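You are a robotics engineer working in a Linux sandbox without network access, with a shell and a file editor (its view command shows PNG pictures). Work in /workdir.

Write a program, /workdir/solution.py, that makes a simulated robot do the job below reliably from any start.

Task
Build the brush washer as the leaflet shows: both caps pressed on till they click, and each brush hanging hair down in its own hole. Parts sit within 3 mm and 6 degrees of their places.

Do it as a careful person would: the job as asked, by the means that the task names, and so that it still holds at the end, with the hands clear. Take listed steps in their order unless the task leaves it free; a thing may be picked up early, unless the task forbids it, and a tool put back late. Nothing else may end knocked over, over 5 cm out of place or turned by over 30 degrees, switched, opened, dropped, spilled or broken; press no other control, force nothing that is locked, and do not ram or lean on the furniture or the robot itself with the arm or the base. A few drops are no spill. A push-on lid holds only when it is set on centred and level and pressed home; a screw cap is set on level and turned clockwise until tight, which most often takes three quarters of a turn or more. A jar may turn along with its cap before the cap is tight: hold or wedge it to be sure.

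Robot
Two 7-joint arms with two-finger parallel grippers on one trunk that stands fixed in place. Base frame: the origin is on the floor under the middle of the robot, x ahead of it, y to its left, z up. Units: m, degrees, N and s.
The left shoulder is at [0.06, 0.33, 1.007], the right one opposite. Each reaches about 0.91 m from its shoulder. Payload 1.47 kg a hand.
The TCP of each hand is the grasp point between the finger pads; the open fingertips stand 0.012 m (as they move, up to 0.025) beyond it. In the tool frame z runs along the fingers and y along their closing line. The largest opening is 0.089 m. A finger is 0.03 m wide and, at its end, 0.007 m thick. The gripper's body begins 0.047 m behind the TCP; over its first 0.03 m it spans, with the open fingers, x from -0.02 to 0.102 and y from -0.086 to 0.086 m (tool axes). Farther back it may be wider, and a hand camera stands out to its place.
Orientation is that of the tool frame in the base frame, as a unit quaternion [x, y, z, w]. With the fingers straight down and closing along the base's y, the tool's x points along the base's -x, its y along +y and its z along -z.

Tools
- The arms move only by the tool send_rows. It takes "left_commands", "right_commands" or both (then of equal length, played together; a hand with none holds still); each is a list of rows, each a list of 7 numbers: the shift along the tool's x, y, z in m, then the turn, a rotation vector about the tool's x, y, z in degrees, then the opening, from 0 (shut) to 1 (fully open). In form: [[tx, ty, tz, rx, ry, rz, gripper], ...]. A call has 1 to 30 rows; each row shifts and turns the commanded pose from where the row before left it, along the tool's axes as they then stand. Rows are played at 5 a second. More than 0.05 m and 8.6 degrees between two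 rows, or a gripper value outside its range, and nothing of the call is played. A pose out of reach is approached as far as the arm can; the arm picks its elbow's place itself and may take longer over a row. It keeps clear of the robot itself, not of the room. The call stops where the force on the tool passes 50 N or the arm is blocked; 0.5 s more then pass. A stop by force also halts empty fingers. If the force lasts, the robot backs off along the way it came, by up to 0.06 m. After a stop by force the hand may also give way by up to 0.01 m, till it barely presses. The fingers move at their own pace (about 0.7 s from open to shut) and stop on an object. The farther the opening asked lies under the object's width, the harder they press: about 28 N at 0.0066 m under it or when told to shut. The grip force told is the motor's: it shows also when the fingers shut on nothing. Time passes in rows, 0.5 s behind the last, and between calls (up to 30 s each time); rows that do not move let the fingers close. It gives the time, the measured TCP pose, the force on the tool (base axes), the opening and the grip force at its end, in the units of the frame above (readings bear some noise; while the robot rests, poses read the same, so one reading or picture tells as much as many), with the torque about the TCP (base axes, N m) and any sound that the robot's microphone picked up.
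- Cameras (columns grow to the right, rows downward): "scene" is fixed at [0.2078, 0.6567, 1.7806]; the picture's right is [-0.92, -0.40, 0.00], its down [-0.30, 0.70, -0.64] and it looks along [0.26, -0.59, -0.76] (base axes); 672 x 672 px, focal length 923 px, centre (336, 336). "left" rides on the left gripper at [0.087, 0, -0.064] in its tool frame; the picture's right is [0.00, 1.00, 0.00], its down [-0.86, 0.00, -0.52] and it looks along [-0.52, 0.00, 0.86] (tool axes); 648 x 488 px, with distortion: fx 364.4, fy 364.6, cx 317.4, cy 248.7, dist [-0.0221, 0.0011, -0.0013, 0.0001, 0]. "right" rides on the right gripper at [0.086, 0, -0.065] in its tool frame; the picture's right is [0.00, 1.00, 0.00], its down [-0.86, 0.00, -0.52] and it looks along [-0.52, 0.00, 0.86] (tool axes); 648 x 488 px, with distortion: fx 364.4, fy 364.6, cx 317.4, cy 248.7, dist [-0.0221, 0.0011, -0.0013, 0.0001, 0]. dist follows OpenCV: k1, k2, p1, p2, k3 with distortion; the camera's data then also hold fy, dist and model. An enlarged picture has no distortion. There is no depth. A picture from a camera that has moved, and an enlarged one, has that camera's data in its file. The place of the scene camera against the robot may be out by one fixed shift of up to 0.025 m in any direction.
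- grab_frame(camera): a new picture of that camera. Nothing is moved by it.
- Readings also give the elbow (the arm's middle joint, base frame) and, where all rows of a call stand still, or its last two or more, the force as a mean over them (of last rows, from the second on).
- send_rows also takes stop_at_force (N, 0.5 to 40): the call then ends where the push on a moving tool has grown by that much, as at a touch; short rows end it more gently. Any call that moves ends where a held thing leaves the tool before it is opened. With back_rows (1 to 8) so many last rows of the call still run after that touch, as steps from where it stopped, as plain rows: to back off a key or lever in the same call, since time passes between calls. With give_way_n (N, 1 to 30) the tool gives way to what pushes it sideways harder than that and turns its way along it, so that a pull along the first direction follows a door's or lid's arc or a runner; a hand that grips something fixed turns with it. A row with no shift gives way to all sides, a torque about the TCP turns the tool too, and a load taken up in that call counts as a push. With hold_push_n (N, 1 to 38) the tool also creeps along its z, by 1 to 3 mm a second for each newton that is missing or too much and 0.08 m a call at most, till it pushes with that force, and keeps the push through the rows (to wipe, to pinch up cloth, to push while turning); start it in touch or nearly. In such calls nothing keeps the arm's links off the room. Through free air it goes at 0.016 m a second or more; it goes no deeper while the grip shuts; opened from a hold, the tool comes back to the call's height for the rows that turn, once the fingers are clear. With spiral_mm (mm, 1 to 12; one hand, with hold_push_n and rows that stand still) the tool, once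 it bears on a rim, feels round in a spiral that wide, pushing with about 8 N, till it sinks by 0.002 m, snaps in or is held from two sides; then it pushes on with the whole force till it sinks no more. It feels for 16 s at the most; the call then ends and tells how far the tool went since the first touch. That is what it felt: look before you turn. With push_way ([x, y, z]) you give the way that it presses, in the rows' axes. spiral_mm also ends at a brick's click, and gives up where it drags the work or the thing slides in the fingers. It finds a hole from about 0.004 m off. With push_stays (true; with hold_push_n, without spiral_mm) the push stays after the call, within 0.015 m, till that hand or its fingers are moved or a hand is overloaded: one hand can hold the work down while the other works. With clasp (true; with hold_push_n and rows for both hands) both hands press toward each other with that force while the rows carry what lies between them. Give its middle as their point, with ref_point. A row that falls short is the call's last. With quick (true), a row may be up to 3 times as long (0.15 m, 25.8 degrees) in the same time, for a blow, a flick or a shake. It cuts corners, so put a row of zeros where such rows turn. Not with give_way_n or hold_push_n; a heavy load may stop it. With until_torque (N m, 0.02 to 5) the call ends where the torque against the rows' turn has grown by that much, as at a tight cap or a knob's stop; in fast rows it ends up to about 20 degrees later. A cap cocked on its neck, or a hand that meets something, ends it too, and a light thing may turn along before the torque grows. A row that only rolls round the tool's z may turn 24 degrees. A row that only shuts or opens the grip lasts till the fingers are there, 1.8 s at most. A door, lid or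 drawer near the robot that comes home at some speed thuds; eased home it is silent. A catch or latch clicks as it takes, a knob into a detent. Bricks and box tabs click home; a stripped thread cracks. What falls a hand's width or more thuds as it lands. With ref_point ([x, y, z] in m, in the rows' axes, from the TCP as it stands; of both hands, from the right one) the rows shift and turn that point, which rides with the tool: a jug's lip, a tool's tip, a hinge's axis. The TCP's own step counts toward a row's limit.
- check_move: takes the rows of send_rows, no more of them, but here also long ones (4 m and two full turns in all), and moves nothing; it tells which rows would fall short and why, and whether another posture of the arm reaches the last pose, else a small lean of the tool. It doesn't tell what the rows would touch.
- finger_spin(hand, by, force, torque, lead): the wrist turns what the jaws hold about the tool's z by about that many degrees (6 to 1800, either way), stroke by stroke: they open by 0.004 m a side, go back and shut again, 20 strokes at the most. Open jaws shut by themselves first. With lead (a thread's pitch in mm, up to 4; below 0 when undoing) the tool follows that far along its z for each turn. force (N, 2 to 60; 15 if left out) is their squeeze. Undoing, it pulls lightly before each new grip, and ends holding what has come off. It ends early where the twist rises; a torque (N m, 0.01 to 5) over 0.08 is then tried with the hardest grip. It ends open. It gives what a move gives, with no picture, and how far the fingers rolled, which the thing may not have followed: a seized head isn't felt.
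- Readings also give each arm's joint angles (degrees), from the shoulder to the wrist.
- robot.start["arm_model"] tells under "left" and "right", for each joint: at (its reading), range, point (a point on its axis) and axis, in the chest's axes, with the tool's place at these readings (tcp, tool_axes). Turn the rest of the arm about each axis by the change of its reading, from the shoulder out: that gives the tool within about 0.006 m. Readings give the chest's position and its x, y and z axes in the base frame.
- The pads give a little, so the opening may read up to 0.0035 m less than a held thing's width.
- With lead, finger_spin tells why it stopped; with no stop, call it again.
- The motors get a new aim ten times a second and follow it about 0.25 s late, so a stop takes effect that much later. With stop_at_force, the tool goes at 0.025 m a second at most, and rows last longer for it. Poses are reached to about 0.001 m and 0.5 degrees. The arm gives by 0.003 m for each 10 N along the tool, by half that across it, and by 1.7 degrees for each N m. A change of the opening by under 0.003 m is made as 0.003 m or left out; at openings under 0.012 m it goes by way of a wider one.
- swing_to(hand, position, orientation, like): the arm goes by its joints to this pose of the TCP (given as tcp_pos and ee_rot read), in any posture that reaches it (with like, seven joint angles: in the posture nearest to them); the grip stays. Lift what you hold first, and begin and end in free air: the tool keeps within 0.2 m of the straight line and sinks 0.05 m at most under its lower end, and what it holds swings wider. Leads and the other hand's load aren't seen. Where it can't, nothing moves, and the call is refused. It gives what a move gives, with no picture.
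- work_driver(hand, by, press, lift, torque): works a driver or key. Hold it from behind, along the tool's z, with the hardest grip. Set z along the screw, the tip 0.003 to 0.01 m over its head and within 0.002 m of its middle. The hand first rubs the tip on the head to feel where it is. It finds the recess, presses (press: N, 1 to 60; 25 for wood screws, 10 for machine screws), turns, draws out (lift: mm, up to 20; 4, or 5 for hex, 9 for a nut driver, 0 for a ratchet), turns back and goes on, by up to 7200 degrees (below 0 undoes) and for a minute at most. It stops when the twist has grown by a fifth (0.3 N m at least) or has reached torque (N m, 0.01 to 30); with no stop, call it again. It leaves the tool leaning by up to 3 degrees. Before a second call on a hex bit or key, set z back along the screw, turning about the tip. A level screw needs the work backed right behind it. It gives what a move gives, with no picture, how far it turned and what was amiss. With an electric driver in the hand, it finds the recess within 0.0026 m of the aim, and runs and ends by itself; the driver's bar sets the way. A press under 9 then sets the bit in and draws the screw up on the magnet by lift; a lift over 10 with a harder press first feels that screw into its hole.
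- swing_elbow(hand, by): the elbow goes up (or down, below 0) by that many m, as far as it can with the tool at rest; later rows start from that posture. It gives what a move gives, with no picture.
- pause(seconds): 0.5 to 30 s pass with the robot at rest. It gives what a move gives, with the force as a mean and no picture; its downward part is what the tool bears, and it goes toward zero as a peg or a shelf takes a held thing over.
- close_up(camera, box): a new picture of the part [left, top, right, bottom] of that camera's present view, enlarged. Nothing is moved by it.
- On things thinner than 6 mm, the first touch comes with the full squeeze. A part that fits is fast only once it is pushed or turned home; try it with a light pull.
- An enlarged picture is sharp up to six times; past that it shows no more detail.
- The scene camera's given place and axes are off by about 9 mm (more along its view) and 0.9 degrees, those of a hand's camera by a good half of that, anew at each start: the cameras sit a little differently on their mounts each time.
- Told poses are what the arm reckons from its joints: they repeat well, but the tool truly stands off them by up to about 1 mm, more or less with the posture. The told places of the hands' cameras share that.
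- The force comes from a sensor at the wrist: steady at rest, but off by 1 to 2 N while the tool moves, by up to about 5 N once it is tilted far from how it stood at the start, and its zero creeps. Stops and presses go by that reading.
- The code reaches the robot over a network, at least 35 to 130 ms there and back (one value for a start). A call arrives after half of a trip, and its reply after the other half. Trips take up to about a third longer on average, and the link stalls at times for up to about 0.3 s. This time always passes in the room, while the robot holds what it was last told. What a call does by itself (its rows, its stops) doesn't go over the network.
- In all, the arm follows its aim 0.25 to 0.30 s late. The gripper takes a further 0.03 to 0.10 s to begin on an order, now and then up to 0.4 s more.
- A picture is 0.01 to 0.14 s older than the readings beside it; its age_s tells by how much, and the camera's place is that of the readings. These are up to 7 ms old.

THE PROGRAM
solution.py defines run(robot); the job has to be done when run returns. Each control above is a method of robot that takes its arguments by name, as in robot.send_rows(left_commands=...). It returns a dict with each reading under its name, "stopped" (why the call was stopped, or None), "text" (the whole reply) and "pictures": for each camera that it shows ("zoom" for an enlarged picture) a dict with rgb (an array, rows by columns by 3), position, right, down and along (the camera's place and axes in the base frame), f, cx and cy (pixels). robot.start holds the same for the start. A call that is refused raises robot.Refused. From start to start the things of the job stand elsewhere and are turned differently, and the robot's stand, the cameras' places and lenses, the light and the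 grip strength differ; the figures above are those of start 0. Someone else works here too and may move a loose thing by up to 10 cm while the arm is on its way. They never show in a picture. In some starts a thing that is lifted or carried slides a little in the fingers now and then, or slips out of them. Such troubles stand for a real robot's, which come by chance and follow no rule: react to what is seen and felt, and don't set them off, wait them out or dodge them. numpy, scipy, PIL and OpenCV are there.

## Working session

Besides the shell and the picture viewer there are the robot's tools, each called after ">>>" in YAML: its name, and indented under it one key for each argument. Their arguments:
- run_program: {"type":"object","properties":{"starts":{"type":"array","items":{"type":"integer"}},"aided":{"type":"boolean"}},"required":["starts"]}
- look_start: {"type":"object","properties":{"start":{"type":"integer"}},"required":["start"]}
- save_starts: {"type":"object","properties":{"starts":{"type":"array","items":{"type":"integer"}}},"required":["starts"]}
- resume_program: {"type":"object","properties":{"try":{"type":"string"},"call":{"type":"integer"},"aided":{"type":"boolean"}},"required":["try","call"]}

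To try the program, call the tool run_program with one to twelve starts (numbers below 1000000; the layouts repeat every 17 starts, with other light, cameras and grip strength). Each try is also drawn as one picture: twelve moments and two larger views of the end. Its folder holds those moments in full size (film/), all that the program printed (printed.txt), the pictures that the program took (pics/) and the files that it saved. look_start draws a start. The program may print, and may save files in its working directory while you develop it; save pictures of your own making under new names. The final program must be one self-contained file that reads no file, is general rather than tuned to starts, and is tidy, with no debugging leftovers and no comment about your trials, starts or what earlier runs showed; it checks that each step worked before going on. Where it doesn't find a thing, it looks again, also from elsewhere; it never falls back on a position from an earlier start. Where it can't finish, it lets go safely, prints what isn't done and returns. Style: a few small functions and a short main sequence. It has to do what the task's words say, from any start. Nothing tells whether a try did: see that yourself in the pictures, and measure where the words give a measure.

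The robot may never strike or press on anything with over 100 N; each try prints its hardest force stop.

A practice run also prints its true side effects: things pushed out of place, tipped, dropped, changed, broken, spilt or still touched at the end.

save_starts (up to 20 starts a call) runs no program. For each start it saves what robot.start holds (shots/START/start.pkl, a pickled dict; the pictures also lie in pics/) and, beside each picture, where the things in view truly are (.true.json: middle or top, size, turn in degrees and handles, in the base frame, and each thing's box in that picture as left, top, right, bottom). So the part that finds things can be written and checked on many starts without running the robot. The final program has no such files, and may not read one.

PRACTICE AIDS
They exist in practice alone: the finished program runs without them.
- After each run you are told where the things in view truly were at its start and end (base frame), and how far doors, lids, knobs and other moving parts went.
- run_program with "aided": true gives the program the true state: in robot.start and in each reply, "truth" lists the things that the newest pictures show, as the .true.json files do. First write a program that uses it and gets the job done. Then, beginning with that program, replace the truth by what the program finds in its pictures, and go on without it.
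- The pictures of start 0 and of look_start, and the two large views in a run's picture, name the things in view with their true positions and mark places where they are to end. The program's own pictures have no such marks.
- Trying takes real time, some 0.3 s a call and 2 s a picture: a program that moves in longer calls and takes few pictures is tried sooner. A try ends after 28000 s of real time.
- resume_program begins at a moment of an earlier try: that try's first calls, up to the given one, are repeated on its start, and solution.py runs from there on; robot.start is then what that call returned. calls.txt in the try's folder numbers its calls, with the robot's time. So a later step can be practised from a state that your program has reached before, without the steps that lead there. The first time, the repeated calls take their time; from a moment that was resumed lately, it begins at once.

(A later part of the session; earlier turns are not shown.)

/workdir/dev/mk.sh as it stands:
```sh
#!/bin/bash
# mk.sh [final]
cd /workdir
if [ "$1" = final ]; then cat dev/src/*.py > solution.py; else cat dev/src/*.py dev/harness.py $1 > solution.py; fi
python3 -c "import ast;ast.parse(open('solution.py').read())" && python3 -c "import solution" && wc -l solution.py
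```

```bash
cd /workdir && wc -l dev/src/*.py && cat dev/src/e_job.py
```

```text
  193 dev/src/a_geo.py
  124 dev/src/b_parts.py
  231 dev/src/c_see.py
  164 dev/src/d_arm.py
  494 dev/src/e_job.py
 1206 total


# ---------------------------------------------------------------- the bench: what is where, and the way there

STILL_THERE, PROMISING, FOUND, SURE = 0.28, 0.34, 0.4, 0.7
OUTLOOKS = np.array(list(product((0.48, 0.64), np.linspace(-0.44, 0.44, 5), (TABLE,))))


class Bench:
    def __init__(self, robot):
        self.arms = [Arm(robot, "left"), Arm(robot, "right")]
        self.base, self.trays, self.parts = kit()
        self.troubles = Mishap, robot.Refused

    def things(self, but=None):
        """All whose pose is known and that no hand holds."""
        held = [arm.load for arm in self.arms]
        return [thing for thing in (self.base, *self.trays, *self.parts)
                if thing.pose is not None and thing is not but and thing not in held]

    def floor(self, point):
        decks = [(self.base, 12 * MM)] + [(tray, 4 * MM) for tray in self.trays]
        return TABLE + max([0] + [deck for thing, deck in decks if thing.pose is not None
                                  and (abs(put(inverse(thing.pose), point)) < thing.shape.points.max(0))[:2].all()])

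    def update(self, thing, frame):
        if thing is self.base:
            for part in self.parts:
                if part.built:
                    part.pose = frame @ inverse(thing.pose) @ part.pose
        thing.pose = frame

    def place(self, thing):
        return self.base.pose @ thing.seat

    def nearest_arm(self, point):
        return min(self.arms, key=lambda arm: length(arm.shoulder - point))

    def covers(self, arm, thing):
        """All that may hide a thing from this arm's camera."""
        return arm.bodies(arm.tool) + self.things(but=thing)

    def travel(self, arm, goal, margin=0.02):
        """Goes up, across and down, as high as it takes to pass everything."""
        start, things = arm.tool, self.things()
        for height in max(start[2, 3], goal[2, 3]) + np.arange(0, 0.3, 0.015):
            ends = [arm.drawn_in(raised(end, height - end[2, 3])) for end in (start, goal)]
            if all(arm.room(tool, things) > margin for tool in between(*ends, 0.03, 15)):
                if min(arm.room(tool, things) for tool in between(ends[1], goal, 0.01)) < -1 * MM:
                    break
                arm.go(*ends)
                return arm.go(goal)
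        raise Mishap(f"the {arm.side} arm has no free way")

    def go_home(self, arm):
        self.travel(arm, arm.home)
        arm.unwind()

    def sight(self, arm, thing, points=None):
        """Takes a close look at a thing, and at the base if it is built onto that. Returns whether it is there."""
        view = arm.look(thing.points if points is None else points)
        for each in (self.base, thing) if thing.built else (thing,):
            guess = replace(each, pose=self.place(each)) if each.built else each
            found, score = locate(guess, view, self.covers(arm, each), 0.006 if thing.built else 0.012)
            if score > STILL_THERE:
                self.update(each, found.pose)
        return score > STILL_THERE

    def expect(self, arm, thing, points=None):
        if not self.sight(arm, thing, points):
            raise Mishap(f"the {thing.name} is not where it should be")

    def identify(self, arm, thing, guesses, examine):
        """Takes the best of the guesses for the thing. Returns whether that is good enough."""
        best, top = None, FOUND
        for guess in guesses:
            found, score = examine(self, arm, thing, guess)
            if score > top:
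                best, top = found, score
            if top > SURE:
                break
        if best:
            self.update(thing, best.pose)
        return bool(best)

    def find(self, arm, things, near, examine):
        """Looks for things round a point, and then from other places over the table."""
        outlooks = OUTLOOKS[abs(OUTLOOKS - arm.shoulder)[:, 1] < 0.6]
        for spot in [np.array([*near[:2], TABLE]), *sorted(outlooks, key=lambda spot: length(spot - near))]:
            self.travel(arm, arm.over(spot, 0.42))
            view, hand, missing = arm.look(), arm.bodies(arm.tool), []
            for thing in things:
                floor = self.floor if isinstance(thing, Part) else lambda point: TABLE
                guesses = search(thing, view, hand + self.things(but=thing), spot, floor)
                if not self.identify(arm, thing, guesses, examine):
                    missing.append(thing)
            things = missing
            if not things:
                return
        raise Mishap(f"the {things[0].name} is nowhere to be seen")


def examine_resting(bench, arm, thing, guess):
    """Takes a close look at what may be the thing. Returns it as seen, and how well it fits."""
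    return locate(guess, arm.look(guess.points), bench.covers(arm, thing))


def examine_fallen(bench, arm, thing, guess):
    """The same for a thing that may lie askew or on something; where it is promising, looks from two more sides."""
    outlook, views = arm.tool, [(arm.look(guess.points, 0.04), bench.covers(arm, thing))]
    resting, score = locate(guess, *views[0])
    askew, other_score = locate(guess, *views[0], 0.02, FREE)
    if max(score, other_score) < PROMISING:
        return resting, score
    for heading in (-50, 50):
        bench.travel(arm, arm.over(askew.middle, 0.43, heading, 55))
        views.append((arm.look(askew.points, 0.08), bench.covers(arm, thing)))
    bench.travel(arm, outlook)
    ways_round = [replace(askew, pose=moved(askew.pose, 0, (0, 0, yaw), askew.middle)) for yaw in (0, 180)]
    return max(fit_all(resting, views, RESTING.slack), *(triangulate(way, views) for way in ways_round),
               key=itemgetter(1))


def calibrate(bench, arm, base, guess):
    """Works out how the camera sits on the hand, from views of the base. Returns that, and whether they agree."""
    seen = []
    for aside, *angle in ((0.1, 0.32), (-0.1, 0.32), (0, 0.32, 40, 40), (0, 0.32, -40, 40), (0, 0.23)):
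        bench.travel(arm, arm.over(guess.pose[:3, 3] + (0, aside, 0), *angle))
        view = arm.look(guess.points, 0.03)
        found, score = locate(guess, view, arm.bodies(arm.tool), 0.02, FREE)
        if score < STILL_THERE:
            return guess, False
        fit(found, view, arm.bodies(arm.tool), FREE.slack)
        seen.append((view.camera @ inverse(arm.mount_error), inverse(view.camera) @ found.pose))

    def solution(x):
        return pose(x[:3] * MM, turn(*x[3:6])), pose((*x[6:8] * MM, TABLE), turn(0, 0, x[8]))

    def misfit(x):
        error, true = solution(x)
        misses = [inverse(true) @ camera @ error @ relative for camera, relative in seen]
        return np.r_[x[:3] / (4, 4, 8), x[3:6] / 0.5,
                     np.ravel([np.r_[miss[:3, 3] / (0.5 * MM), angles(miss) / (0.2, 0.2, 0.12)] for miss in misses])]

    best = least_squares(misfit, np.r_[np.zeros(6), guess.pose[:2, 3] / MM, bearing(guess.pose[:, 0])])
    if abs(best.fun).max() > 6:
        return guess, False
    arm.mount_error, frame = solution(best.x)
    return replace(base, pose=frame), True


def survey(bench):
    """Calibrates both hand cameras and finds the base, the trays and the parts."""
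    for arm in bench.arms:
        arm.unwind()
    for arm, tray, side in zip(bench.arms, bench.trays, (1, -1)):
        middle = OUTLOOKS.mean(0) if bench.base.pose is None else bench.base.pose[:3, 3]
        bench.find(arm, [bench.base], middle, calibrate)
        bench.find(arm, [tray], bench.base.pose[:3, 3] + (0, 0.26 * side, 0), examine_resting)
        parts = [part for part in bench.parts if (part.shape in (RAIL, BRUSH)) == (side < 0)]
        bench.find(arm, parts, tray.pose[:3, 3], examine_resting)
        bench.go_home(arm)


# ---------------------------------------------------------------- moving a part

def crowding(bench, part, tool):
    """How close the open hand comes to other things on its way down to this pose."""
    hand, things = [hand_shape(part.opening), CAMERA], bench.things(but=part)
    near = gaps([Body(shape, raised(tool, up)) for shape in hand for up in (0, 0.025, 0.05, 0.075, 0.1)], things)
    return np.exp(-near.clip(-0.01) / (3 * MM)).sum() / 10 + 100 * (near.min() < -1 * MM)


def easiest(bench, arm, part, grip, frame, turns, above):
    """Cost, turn and tool pose of the best ways to hold a part in this frame."""
    tools = [frame @ turned @ inverse(grip) for turned in turns]
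    costs = [(max(arm.strain(tool), arm.strain(raised(tool, above))), index) for index, tool in enumerate(tools)
             if max(arm.stretch(tool), arm.stretch(raised(tool, above))) < REACH and tool[2, 2] < 0.1]
    return [(cost + crowding(bench, part, tools[index]), turns[index], tools[index])
            for cost, index in sorted(costs)[:12 if part.mishaps else 6] if cost < 40]


def plan(bench, part):
    """Chooses the arm, the grip, and how the hand is turned when it takes the part and when it sets it."""
    options, turns = [], [turned @ roll for turned in part.symmetry for roll in part.rolls]
    for arm, (rank, grip) in product(bench.arms, enumerate(part.grips)):
        takes = easiest(bench, arm, part, grip, part.pose, turns, 0.02)
        sets = easiest(bench, arm, part, grip, bench.place(part), part.symmetry, part.stroke + 0.005) if takes else []
        for (taking, take, start), (setting, put_on, goal) in product(takes, sets):
            cost = taking + setting + rank + (length(angles(goal @ inverse(start))) / 70) ** 2
            options.append((cost, arm, grip, take, put_on, start, goal))
    options = sorted((option for option in options if option[0] < 100), key=itemgetter(0))[:12]
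    tried = part.mishaps // 2
    for _, arm, grip, take, put_on, start, goal in options[tried:] + options[:tried]:
        high = [arm.drawn_in(raised(tool, 0.1)) for tool in (start, goal)]
        if arm.can_pass(high[0], start, *high, goal):
            part.seat = part.seat @ put_on
            return arm, grip, take
    raise Mishap(f"no hand can reach the {part.name}")


def pick(bench, arm, part, grip, take):
    """Looks at the part twice on the way down, grips it and lifts it off."""
    def grasp(height=0):
        return raised(part.pose @ take @ inverse(grip), height)

    arm.opening = part.opening
    bench.travel(arm, arm.drawn_in(grasp(0.1)))
    bench.expect(arm, part)
    arm.go(arm.drawn_in(grasp(0.07)), grasp(0.03))
    bench.expect(arm, part)
    arm.go(grasp(0.024))
    arm.sink(grasp(), [18])
    if not arm.feel(grasp()):
        if arm.tool[2, 3] > grasp(5 * MM)[2, 3]:
            raise Mishap(f"the fingers do not get down to the {part.name}")
        arm.lift(0.7 * MM)
    arm.set_fingers(0)
    if abs(arm.sense("grip_width") - part.width) > SQUEEZE:
        raise Mishap(f"the fingers missed the {part.name}")
    held = inverse(arm.tool) @ grasp() @ grip
    part.origin, arm.load = arm.tool @ held, part
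    part.pose = moved(held, (0, -put(held, put(inverse(grip), (0, 0, 0.01)))[1], 0))
    arm.lift(0.02, pace=0.015)


def back_out(bench, arm):
    """Draws a part that has fallen under the rail out from there, along its length."""
    part, rails = arm.load, [each for each in bench.parts if each.shape is RAIL and each.built]
    for far in np.arange(0, 0.2, 0.02):
        shift = far * part.origin[:3, 2] * (1, 1, 0)
        way_up = [Body(part.shape, moved(part.origin, shift + up * UP)) for up in np.arange(0.02, 0.2, 0.01)]
        if gaps(way_up, rails).min() > 0.008:
            break
    if far and not arm.feel(moved(arm.tool, shift)):
        raise Mishap(f"the {part.name} is caught under the rail")
    part.origin = moved(part.origin, shift)


def measure_grip(arm):
    """Looks at how the part sits between the fingers, and whether it has slid down between them."""
    part = arm.load
    view = arm.look(arm.bodies(arm.tool)[1].points, 0.01)
    view.camera = inverse(arm.tool) @ view.camera
    for slide, least in ((0, STILL_THERE), (0.02, FOUND), (0.01, FOUND)):
        guess = replace(part, pose=part.pose @ pose(-slide * UP))
        found, score = locate(guess, view, arm.bodies(pose())[:1], 6 * MM, HELD)
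        if score > least:
            part.pose = found.pose
            return


def aim(bench, arm, mouth):
    """Looks at what takes this point of the held part. Returns where the two have to meet."""
    part = arm.load
    for _ in range(2):
        frame = raised(bench.place(part), part.stroke)
        point = put(frame, mouth)
        taker = min(part.on, key=lambda thing: length(thing.pose[:2, 3] - point[:2]))
        ring = np.array([put(turned, (part.shape.points[:, 1].max() + 0.006, 0, 0)) for turned in spins(45)])
        above = raised(frame, 0.025) @ inverse(part.pose)
        bench.travel(arm, arm.vantage(above, np.vstack([point, point + ring]), bench.things()))
        if bench.sight(arm, taker, point + ring * (1 if taker.shape is POST else 2)):
            return put(taker.pose @ inverse(taker.seat) @ raised(part.seat, part.stroke), mouth)
        bench.find(arm, [bench.base], bench.base.pose[:3, 3], examine_resting)
    raise Mishap(f"the {taker.name} is not in its place")


def enter(bench, arm, nudge):
    """Brings the held part onto what takes it, mouth by mouth. Returns whether it went down to its place."""
    part = arm.load
    targets = [aim(bench, arm, mouth) + nudge for mouth in part.mouths]
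    measure_grip(arm)
    place = bench.place(part)
    tipped = place @ pose(axes=turn(0, 3 * np.sign(part.mouths[0][0]), 0))
    for mouth, target in zip(part.mouths, targets):
        tool = moved(tipped, target - put(tipped, mouth)) @ inverse(part.pose)
        if mouth is part.mouths[0]:
            bench.travel(arm, raised(tool, 0.012), margin=0.005)
        arm.sink(tool, (8, 5, 2) if mouth is part.mouths[0] else (3, 2), mouth)
        if not arm.feel(raised(tool, -min(0.006, part.stroke / 2)), mouth):
            return False
    tool = raised(tool, -part.stroke) if part.shape is BRUSH else moved(place, nudge) @ inverse(part.pose)
    if part.on[0] is not bench.base:
        arm.go(raised(tool, arm.tool[2, 3] - tool[2, 3]))
    doubt = max(0.004, part.stroke / 4)
    arm.feel(raised(tool, -doubt))
    return arm.tool[2, 3] - tool[2, 3] < doubt


def insert(bench, arm):
    for nudge in ((0, 0), (0, 0), (1.3, 0), (-1.3, 0), (0, 1.3), (0, -1.3)):
        if enter(bench, arm, np.array([*nudge, 0]) * MM):
            return
        arm.lift(0.03, pace=0.01)
    raise Mishap(f"the {arm.load.name} does not go in")


def release(arm):
    part, arm.load = arm.load, None
    part.pose = arm.tool @ part.pose
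    arm.set_fingers(part.opening)
    arm.go(raised(arm.tool, 0.02), arm.drawn_in(raised(arm.tool, 0.075)))
    arm.set_fingers(WIDE)


def put_on(bench, part):
    arm, grip, take = plan(bench, part)
    pick(bench, arm, part, grip, take)
    back_out(bench, arm)
    insert(bench, arm)
    release(arm)
    part.built = True
    bench.expect(arm, part)
    bench.go_home(arm)


# ---------------------------------------------------------------- pressing the caps and righting the posts

POKES = [grip(tilt, (0, 0, 16), (-15, 0, 25)) for tilt in (33, 45)]
RAIL_ENDS = [grip(32, (-72, 0, 2), (-14, 0, 24.4))]


def best_hold(bench, part, grips):
    """The arm that gets at a built part most easily in one of these grips, and the tool's pose in the part's frame."""
    ways = [(cost, arm, tool) for arm, grip in product(bench.arms, grips)
            for cost, _, tool in easiest(bench, arm, part, grip, part.pose, part.symmetry, 0.06)]
    if not ways:
        raise Mishap(f"no hand can reach the {part.name}")
    _, arm, tool = min(ways, key=itemgetter(0))
    return arm, inverse(part.pose) @ tool


def push_till_click(arm):
    """Pushes down harder and harder till a click is heard or the arm stops, and eases off again."""
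    with suppress(Mishap):
        for _ in range(16):
            if not arm.clicked and arm.sense("force")[2] < 42:
                arm.lift(-0.004)
    for _ in range(8):
        if arm.sense("force")[2] > 4:
            arm.lift(min(arm.sense("force")[2] / 1200, 0.012))


def press_home(bench, cap):
    """Presses a cap on with the shut fingertips."""
    arm, hold = best_hold(bench, cap, POKES)
    guess, arm.opening = cap.pose, cap.opening
    bench.travel(arm, raised(guess @ hold, 0.06))
    bench.expect(arm, cap)
    tool = moved(guess @ hold, (cap.pose - guess)[:3, 3])
    arm.set_fingers(0)
    arm.go(raised(tool, 0.02))
    arm.sink(tool, [10])
    arm.feel(raised(tool, -0.004))
    push_till_click(arm)
    arm.lift(0.06)
    arm.set_fingers(WIDE)
    bench.go_home(arm)
    if not arm.clicked:
        raise Mishap("the cap does not click")


def leans(bench, arm, rail, caps):
    """Looks at the caps and the base from above. Returns how far each cap is from its place."""
    bench.travel(arm, arm.over(rail.pose[:3, 3], 0.28))
    for cap in caps:
        bench.expect(arm, cap, np.vstack([bench.base.points, cap.points]))
    return [(cap.pose - bench.place(cap))[:3, 3] for cap in caps]


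def reseat(bench, arm, rail, hold, offset):
    """Lifts the rail a little, so that the posts hang from it, and sets it down right over its place."""
    goal, arm.opening = bench.place(rail) @ hold, rail.opening + 0.004
    start = moved(goal, offset)
    bench.travel(arm, raised(start, 0.03), margin=0.005)
    arm.sink(start, (14, 5))
    arm.feel(start)
    arm.set_fingers(0)
    arm.feel(raised(arm.tool, 0.004))
    for _ in range(2):
        arm.go(raised(goal, 0.004))
    arm.feel(goal)
    arm.set_fingers(rail.opening + 0.004)
    arm.lift(0.06)
    arm.set_fingers(WIDE)


def straighten(bench):
    """The posts have play in their sockets; sees to it that they stand upright."""
    rail, *caps = [part for part in bench.parts if part.shape in (RAIL, CAP)]
    rail.pose = bench.place(rail)
    arm, hold = best_hold(bench, rail, RAIL_ENDS)
    for limit in np.linspace(1, 2.2, 9) * MM:
        offsets = leans(bench, arm, rail, caps)
        if length(offsets, axis=1).max() < limit:
            return bench.go_home(arm)
        reseat(bench, arm, rail, hold, np.mean(offsets, axis=0))
    raise Mishap("the posts may still lean")


# ---------------------------------------------------------------- the job

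def carry_back(bench, arm):
    tool = arm.load.origin @ inverse(arm.load.pose)
    bench.travel(arm, raised(tool, 0.04), margin=0.04)
    arm.sink(tool, (34, 30))


def set_down(arm):
    if arm.opening == 0 and arm.sense("grip_width") > SQUEEZE:
        arm.feel(raised(arm.tool, TABLE - arm.tool[2, 3]))


def withdraw(bench, arm):
    if arm.load:
        release(arm)
    if length(arm.tool[:3, 3] - arm.home[:3, 3]) > 0.01:
        arm.set_fingers(min(max(arm.opening, arm.sense("grip_width") + 0.01), WIDE))
        arm.lift(max(1 - arm.tool[2, 3], 0))
        arm.set_fingers(WIDE)
        bench.go_home(arm)


def let_go(bench):
    """Sets down what a hand still holds, if possible where it came from, and brings both hands home."""
    for arm in bench.arms:
        with suppress(*bench.troubles):
            if arm.load:
                carry_back(bench, arm)
        with suppress(*bench.troubles):
            set_down(arm)
        with suppress(*bench.troubles):
            withdraw(bench, arm)


def in_place(bench, arm, part):
    """Looks at the part's place. Returns whether it is there."""
    bench.travel(arm, arm.over(put(bench.place(part), (0, 0, 0.03)), 0.38, tilt=50))
    part.built, part.pose = True, bench.place(part)
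    part.built = bench.sight(arm, part)
    return part.built


def relocate(bench, part):
    """Finds out where a part is after a mishap: in its place, or somewhere round where it was last."""
    near = part.pose[:3, 3]
    arm = bench.nearest_arm(near)
    if length((near - bench.place(part)[:3, 3])[:2]) > 0.06 or not in_place(bench, arm, part):
        bench.find(arm, [part], near, examine_fallen if part.fallen else examine_resting)
    bench.go_home(arm)


def build(bench, part):
    """Puts a part on; after a mishap, finds it anew and tries again."""
    for arm in bench.arms:
        arm.clicked = False
    while part.mishaps < 6:
        try:
            if part.mishaps:
                relocate(bench, part)
            if not part.built:
                put_on(bench, part)
            if part.shape is CAP and not any(arm.clicked for arm in bench.arms):
                press_home(bench, part)
            return
        except bench.troubles as trouble:
            print(f"Trying again: {trouble}.")
            part.mishaps += 1
            part.fallen |= part.mishaps > 1
            let_go(bench)
    part.built = False
    raise Mishap(f"the {part.name} could not be put on")


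def inspect(bench):
    """Takes a last look at the parts; the caps vouch for the rail and the posts beneath them."""
    arm = bench.nearest_arm(bench.base.pose[:3, 3])
    if not all([in_place(bench, arm, part) for part in bench.parts if part.shape not in (POST, RAIL)]):
        raise Mishap("not every part is seen in its place")
    bench.go_home(arm)


def run(robot):
    bench = Bench(robot)
    try:
        survey(bench)
        for part in bench.parts:
            build(bench, part)
        straighten(bench)
        inspect(bench)
    except bench.troubles as trouble:
        print(f"Stopped: {trouble}. Not done:", [part.name for part in bench.parts if not part.built])
        let_go(bench)
```

```bash
cd /workdir && cat dev/x168.py && ls | head -80 && cat dev/res.py
```

```text
def _show(bench,label):
    T=bench.arms[0].robot.grab_frame(camera='scene')['truth']
    print(label,*[f"{t['name'][-4:]} {(np.array(t['centre'])*1e3).round().astype(int).tolist()} t{t['tilt']};" for t in T if t['name'] in ('brush rail','washer post','post cap') and t['centre'][2]>.8])
def _run0(robot):
    bench=Bench(robot); survey(bench); cap=bench.parts[5]; cap.built=True; cap.pose=bench.place(cap)
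    _show(bench,'before'); press_home(bench,cap); _show(bench,'after')
dev
out
pics
runs
shots
solution.py
start0
"""res.py RUN STATE [CALL extra.py]"""
import sys,glob,pickle,base64,subprocess
run,n=sys.argv[1],int(sys.argv[2])
d=pickle.load(open(glob.glob(f'/workdir/runs/{run}*/state{n}.pkl')[0],'rb')); d['n']=int(sys.argv[3]) if len(sys.argv)>3 else n
d['arm_model']=pickle.load(open('/workdir/shots/0/start.pkl','rb'))['arm_model']
extra=open(sys.argv[4]).read() if len(sys.argv)>4 else ''
open('/workdir/dev/_res.py','w').write(f"\nimport base64\n_RESUME=_pk.loads(base64.b64decode({base64.b64encode(pickle.dumps(d))!r}))\n"+extra)
subprocess.run(['/workdir/dev/mk.sh','dev/_res.py'])
```

```bash
cd /workdir && cat dev/src/a_geo.py dev/src/b_parts.py
```

```text
"""Builds the brush washer: pot, sieve, posts, rail, caps and brushes, in the leaflet's order.

Every part is a small solid model. Its pose is found by fitting the model's edges to pictures of the
hand cameras: where it lies, how it sits in the fingers, and where it has to go.
"""
from contextlib import suppress
from dataclasses import dataclass, field, replace
from functools import cached_property, lru_cache
from itertools import pairwise, product
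from operator import itemgetter

import cv2
import numpy as np
from scipy.optimize import least_squares
from scipy.spatial.transform import Rotation

MM = 0.001
UP = np.array([0.0, 0.0, 1.0])
TABLE = 0.76


# ---------------------------------------------------------------- poses (4 x 4, metres, degrees)

def pose(place=(0, 0, 0), axes=np.eye(3)):
    result = np.eye(4)
    result[:3, :3], result[:3, 3] = axes, place
    return result


def turn(*vector):
    return Rotation.from_rotvec(vector, degrees=True).as_matrix()


def angles(axes):
    return Rotation.from_matrix(axes[:3, :3]).as_rotvec(degrees=True)


def put(frame, points):
    return np.asarray(points) @ frame[:3, :3].T + frame[:3, 3]


def moved(frame, shift=(0, 0, 0), rotation=(0, 0, 0), pivot=None):
    """The frame turned about a pivot and then shifted, both along the base's axes."""
    pivot = frame[:3, 3] if pivot is None else pivot
    return pose(pivot + shift, turn(*rotation)) @ pose(-pivot) @ frame


def raised(frame, height):
    return moved(frame, height * UP)


def between(start, end, pace, degrees=8):
    """Poses from start to end, at most so many metres and degrees apart."""
    shift, rotation = end[:3, 3] - start[:3, 3], angles(end @ inverse(start))
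    count = int(max(length(shift) / pace, length(rotation) / degrees)) + 1
    return [moved(start, share * shift, share * rotation) for share in np.linspace(0, 1, count + 1)]


def leaning(heading, tilt):
    """Tool axes: fingers down and tilted toward the heading, the camera on the upper side."""
    return turn(0, 0, heading) @ turn(180, 0, 0) @ turn(0, tilt, 0)


def bearing(vector):
    return np.degrees(np.arctan2(vector[1], vector[0]))


def unit(vectors):
    return vectors / (np.linalg.norm(vectors, axis=-1, keepdims=True) + 1e-12)


inverse = np.linalg.inv
length = np.linalg.norm


# ---------------------------------------------------------------- solid models (given in mm)

def drum(z0, z1, r0, r1=None, x=0, y=0):
    return x, y, z0, z1, r0, r0 if r1 is None else r1, 0, 0


def slab(z0, z1, half_x, half_y, x=0, y=0, corner=0):
    return x, y, z0, z1, corner, corner, half_x - corner, half_y - corner


def lathe(*profile, x=0, y=0):
    """Drums along a profile of (height, radius) pairs."""
    return [drum(a[0], b[0], a[1], b[1], x, y) for a, b in zip(profile, profile[1:]) if b[0] > a[0]]


def rim(block, share, spacing):
    """Points and tangents round a block, at a share of its height."""
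    x, y, z0, z1, r0, r1, half_x, half_y = block
    radius, parts = r0 + share * (r1 - r0), []
    for quarter in range(4):
        axes = turn(0, 0, 90 * quarter)[:2, :2]
        a, b = (half_x, half_y) if quarter % 2 == 0 else (half_y, half_x)
        side = spread(2 * b, spacing) * 2 * b - b
        arc = spread(radius * np.pi / 2, spacing) * np.pi / 2
        out = np.column_stack([np.cos(np.r_[0 * side, arc]), np.sin(np.r_[0 * side, arc])])
        centre = np.column_stack([np.full(len(out), a), np.r_[side, b + 0 * arc]])
        parts.append(np.hstack([(centre + radius * out) @ axes.T + (x, y), out[:, ::-1] * (-1, 1) @ axes.T]))
    flat = np.vstack(parts)
    return np.insert(flat, (2, 4), (z0 + share * (z1 - z0), 0), axis=1)


def flanks(block, eye, spacing):
    """Points and tangents on the two lines where a drum's side turns away from the eye."""
    x, y, z0, z1, r0, r1, half_x, half_y = block
    away = np.hypot(eye[0] - x, eye[1] - y)
    radius = r0 + (r1 - r0) * (eye[2] - z0) / (z1 - z0)
    lines = [np.empty((0, 6))]
    for sign in (1, -1) if half_x == half_y == 0 and abs(radius) < away else ():
        angle = np.arctan2(eye[1] - y, eye[0] - x) + sign * np.arccos(radius / away)
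        low, high = (np.array([x + r * np.cos(angle), y + r * np.sin(angle), z]) for r, z in ((r0, z0), (r1, z1)))
        along, sight = high - low, unit(eye - low)
        points = low + spread(length(np.cross(along, sight)), spacing)[:, None] * along
        lines.append(np.hstack([points, np.broadcast_to(unit(along), points.shape)]))
    return np.vstack(lines)


def spread(size, spacing):
    count = int(round(size / spacing))
    return (np.arange(count) + 0.5) / max(count, 1)


class Shape:
    """Drums and slabs, with others cut out of them; hollows are holes that show no clear edges."""

    def __init__(self, solids, holes=(), hollows=()):
        self.blocks = np.array([*solids, *holes, *hollows], float) * MM
        self.solids, self.drawn = len(solids), len(solids) + len(holes)

    def distance(self, points):
        """About the distance to the surface, below zero inside."""
        x, y, z0, z1, r0, r1, half_x, half_y = self.blocks.T.astype(np.float32)
        px, py, pz = np.moveaxis(np.asarray(points, np.float32)[..., None], -2, 0)
        u, v = abs(px - x) - half_x, abs(py - y) - half_y
        flat = np.hypot(np.maximum(u, 0), np.maximum(v, 0)) + np.minimum(np.maximum(u, v), 0)
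        radius = r0 + (r1 - r0) * np.clip((pz - z0) / (z1 - z0), 0, 1)
        each = np.maximum(flat - radius, np.maximum(z0 - pz, pz - z1))
        return np.maximum(each[..., :self.solids].min(-1), -each[..., self.solids:].min(-1, initial=1))

    @cached_property
    def points(self):
        """Points all over the solids' sides."""
        return np.vstack([rim(block, share, 6 * MM)[:, :3] for block in self.blocks[:self.solids]
                          for share in np.linspace(0, 1, int((block[3] - block[2]) / (8 * MM)) + 2)])

    def edges(self, eye, spacing):
        """Points and tangents of all creases and of the outline seen from the eye."""
        rims = np.vstack([rim(block, share, spacing) for block in self.blocks[:self.drawn] for share in (0, 1)])
        rims = rims[np.unique(rims[:, :3].round(5), axis=0, return_index=True)[1]]
        round_it = np.radians(np.arange(7.5, 360, 15))[:, None, None]
        probes = rims[:, :3] + 0.2 * MM * (np.sin(round_it) * UP + np.cos(round_it) * np.cross(rims[:, 3:], UP))
        bend = abs((self.distance(probes) < 0).mean(0) - 0.5)
        sight = 0.3 * MM * unit(eye - rims[:, :3])
        grazed = self.distance([rims[:, :3] + sight, rims[:, :3] - sight]).min(0) > 0
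        rims = rims[((bend > 0.1) | grazed) & (bend < 0.45)]
        lines = np.vstack([rims, *(flanks(block, eye, spacing) for block in self.blocks)])
        lines = lines[abs(self.distance(lines[:, :3])) < 0.1 * MM]
        return lines[:, :3], lines[:, 3:]


@dataclass(eq=False)
class Body:
    shape: Shape
    pose: np.ndarray = None

    def distance(self, points):
        return self.shape.distance(put(inverse(self.pose), points))

    @property
    def points(self):
        return put(self.pose, self.shape.points)

    @property
    def middle(self):
        return put(self.pose, (self.shape.points.min(0) + self.shape.points.max(0)) / 2)


def gaps(movers, others):
    """The small distances between the movers on one side and the table and the others on the other."""
    found = []
    for mover in movers:
        mine = mover.points
        found.append(mine[:, 2] - TABLE)
        for other in others:
            theirs = other.points
            for body, own, points in ((other, theirs, mine), (mover, mine, theirs)):
                near = ((points > own.min(0) - 0.03) & (points < own.max(0) + 0.03)).all(1)
                found.append(body.distance(points[near]))
    return np.concatenate(found)


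# ---------------------------------------------------------------- the parts (mm; origin at the foot, z up)

def both(make, apart=95):
    return [block for side in (-1, 1) for block in make(apart * side)]


BASE = Shape([slab(4.4, 10.4, 119.9, 67.9, corner=3), drum(12, 17.5, 33.7, y=-30), slab(12, 18, 74.8, 20.9, y=36),
              *both(lambda x: [drum(12, 27.3, 12.35, x=x, y=36)])],
             [drum(12, 17.5, 30.3, y=-30), slab(12, 18, 72.1, 18.2, y=36),
              *both(lambda x: [drum(12, 27.3, 5.2, x=x, y=36)])])
TRAY = Shape([slab(14.5, 16, 120, 100, corner=20.5)], hollows=[slab(14.5, 16, 116.6, 96.6, corner=17.1)])
POT = Shape(lathe((0, 27.5), (1.5, 29), (56, 29)), lathe((4, 26), (55, 26), (56, 27.5)))
SIEVE = Shape([drum(10, 12, 24.3), drum(12, 59, 2), *lathe((59, 7.9), (72, 7.9), (74, 6))],
              [drum(10, 12, 2.8, x=13.5 * np.cos(a), y=13.5 * np.sin(a)) for a in np.arange(6) * np.pi / 3])
POST = Shape(lathe((0, 3.5), (1.5, 5), (14, 5), (14, 7), (138.5, 7), (139, 6.6), (139, 4), (157.5, 4), (159, 2.5)))
RAIL = Shape([slab(0, 10, 108, 15)],
             [drum(0, 10, 7.12, x=x) for x in (-48, 0, 48)] + both(lambda x: [drum(0, 10, 4.63, x=x)]))
CAP = Shape(lathe((0, 10), (13, 10), (16, 7)), lathe((0, 5.25), (1, 4.25), (13, 4.25)))
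BRUSH = Shape(lathe((0, 0.4), (10, 3.2), (19, 4.4), (26, 3.9), (26, 4.2), (59, 5), (59, 5.3), (66, 5.9), (110, 5.9),
                    (110, 10.3), (115, 10.3), (115, 5.9), (160, 5.9), (171, 4.4), (172.8, 3.3), (173.7, 1.8), (174, 0)))
CAMERA = Shape([slab(-92, -55, 18, 16, x=88), slab(-125, -80, 20, 6, x=55)])
ALL_ROUND = range(0, 360, 4)


@lru_cache
def hand_shape(opening):
    """Fingers and gripper body in the tool's frame."""
    half = opening / MM / 2
    tip = np.sqrt(55 ** 2 - (half - 9) ** 2) - 30
    finger = ((-45, 0, 15, 0, 7), (-50, -10, 10, 7, 13), (-58, -40, 12, 2, 20), (-85, -55, 8, 10, 42))
    return Shape([slab(tip + z0, tip + z1, half_x, (y1 - y0) / 2, y=side * (half + (y0 + y1) / 2))
                  for z0, z1, half_x, y0, y1 in finger for side in (-1, 1)]
                 + [slab(-75, -43, 24, 52), slab(-145, -75, 38, 52), slab(-117, -76, 11, 16, x=-46),
                    drum(-185, -145, 50), drum(-290, -185, 70)])


def rest(height=0, lean=0, yaws=(0,)):
    """A way to lie on a floor, and the yaws at which that looks different."""
    return pose(height * MM * UP, turn(0, lean, 0)), yaws


def grip(tilt, own, tool):
    """The pose in the tool's frame of a part whose own point lies at the tool's point."""
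    return pose(np.array(tool) * MM, leaning(0, tilt).T) @ pose(-np.array(own) * MM)


def spins(step):
    return [pose(axes=turn(0, 0, angle)) for angle in range(0, 360, step)]


def seat(x, y, z):
    return pose(np.array([x, y, z]) * MM)


@dataclass(eq=False)
class Thing(Body):
    name: str = ""
    colour: tuple = ()
    painted: tuple = ()         # own points that show this colour
    rests: tuple = ()           # as it is laid out, and then as it may end after a fall
    seat: np.ndarray = field(default_factory=pose)  # its place in the base's frame
    built: bool = False
    fallen: bool = False

    @property
    def spots(self):
        return put(self.pose, np.array(self.painted) * MM)


@dataclass(eq=False)
class Part(Thing):
    width: float = 0            # between the shut fingers
    opening: float = 0          # of the fingers on the way to it and away
    grips: tuple = ()
    symmetry: tuple = ()        # turns that leave it the same
    rolls: tuple = (pose(),)    # what the shutting fingers may do to it
    on: tuple = ()              # the things that take it
    stroke: float = 0           # from first meeting them to its place
    mouths: tuple = ((0, 0, 0),)  # own points that meet them
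    origin: np.ndarray = None   # where it was taken from
    mishaps: int = 0


def kit():
    """The base, the trays, and the parts in the order in which the leaflet puts them on."""
    base = Thing(BASE, name="base", colour=(65, 73, 79), rests=[rest(yaws=ALL_ROUND)],
                 painted=[(0, 0, 12), *product((-100, 100), (-50, 10), (12,))])
    trays = [Thing(TRAY, name="tray", colour=(128, 131, 130), rests=[rest(yaws=range(0, 180, 3))],
                   painted=[(0, 0, 4), *product((-95, 30, 95), (-80, 0, 88), (4,))]) for _ in range(2)]
    pot = Part(POT, name="pot", colour=(115, 115, 117), painted=[(0, 0, 30), *product((-20, 20), (-20, 20), (54,))],
               rests=[rest(), rest(29, 90, ALL_ROUND)], symmetry=spins(15), width=0.058, opening=0.085,
               grips=[grip(31, (0, 0, 44), (0, 0, 0)), grip(82, (0, 0, 42), (0, 0, 4))],
               seat=seat(0, -30, 12), on=[base], stroke=0.006)
    sieve = Part(SIEVE, name="sieve", colour=(48, 48, 50), painted=[(0, 0, 68)],
                 rests=[rest(yaws=range(0, 60, 15)),
                        *(rest(*way, ALL_ROUND) for way in ((26.6, 105.3), (37, 116), (13, 94), (12, 31)))],
                 symmetry=spins(60), width=0.016, opening=0.034,
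                 grips=[grip(31, (0, 0, 66), (0, 0, 12)), grip(85, (0, 0, 66), (0, 0, 22))],
                 seat=seat(0, -30, 16), on=[pot], stroke=0.052)
    posts = [Part(POST, name="post", colour=(105, 105, 105), painted=[(0, 0, z) for z in (130, 90, 50)],
                  rests=[rest(2), rest(7, 90, ALL_ROUND)], symmetry=spins(15), width=0.014, opening=0.034,
                  grips=[grip(tilt, (0, 0, own), (0, 0, z)) for tilt, own, z in (
                      (33, 119, 10), (46, 119, 10), (60, 119, 10), (80, 119, 22), (80, 80, 22), (70, 119, 24),
                      (87, 55, 20))],
                  seat=seat(x, 36, 14), on=[base], stroke=0.014) for x in (95, -95)]
    rail = Part(RAIL, name="rail", colour=(142, 112, 78), painted=[(x, 0, 10) for x in (24, -24, 72, -72)],
                rests=[rest(yaws=range(0, 180, 3))], symmetry=spins(180), width=0.03, opening=0.04,
                grips=[grip(tilt, (x, 0, 2), (-14, 0, 24.4))
                       for tilt, x in ((20, 20), (20, -48), (32, 20), (32, -48), (10, -72), (32, 72))],
                rolls=[pose(abs(roll) * 0.26 * MM * UP, turn(roll, 0, 0)) for roll in (0, -6, 6)],
                seat=seat(0, 36, 153), on=posts, stroke=0.02, mouths=[(0.095, 0, 0), (-0.095, 0, 0)])
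    caps = [Part(CAP, name="cap", colour=(42, 42, 43), painted=[(0, 0, 10), *product((-5, 5), (-5, 5), (10,))],
                 rests=[rest(), rest(10, 90, ALL_ROUND)], symmetry=spins(15), width=0.02, opening=0.036,
                 grips=[grip(tilt, (0, 0, 5.5), (-12, 0, 22)) for tilt in (45, 33, 80)],
                 seat=post.seat @ seat(0, 0, 149), on=[post], stroke=0.01) for post in posts]
    colours = {"orange": (146, 68, 29), "teal": (32, 86, 86), "pink": (145, 68, 95)}
    brushes = [Part(BRUSH, name=f"{name} brush", colour=colours[name], painted=[(0, 0, z) for z in (100, 75, 130, 160)],
                    rests=[rest(height, lean, ALL_ROUND) for height, lean in ((14, 90), (3.2, 86.3), (21.5, 95.6))],
                    symmetry=spins(10), width=0.012, opening=0.03,
                    grips=[grip(tilt, (0, 0, 134), (0, 0, z)) for tilt, z in ((75, 16), (80, 21))],
                    seat=seat(x, 36, 53), on=[rail], stroke=0.11) for name, x in zip(colours, (-48, 0, 48))]
    return base, trays, [pot, sieve, *posts, rail, *caps, *brushes]
```

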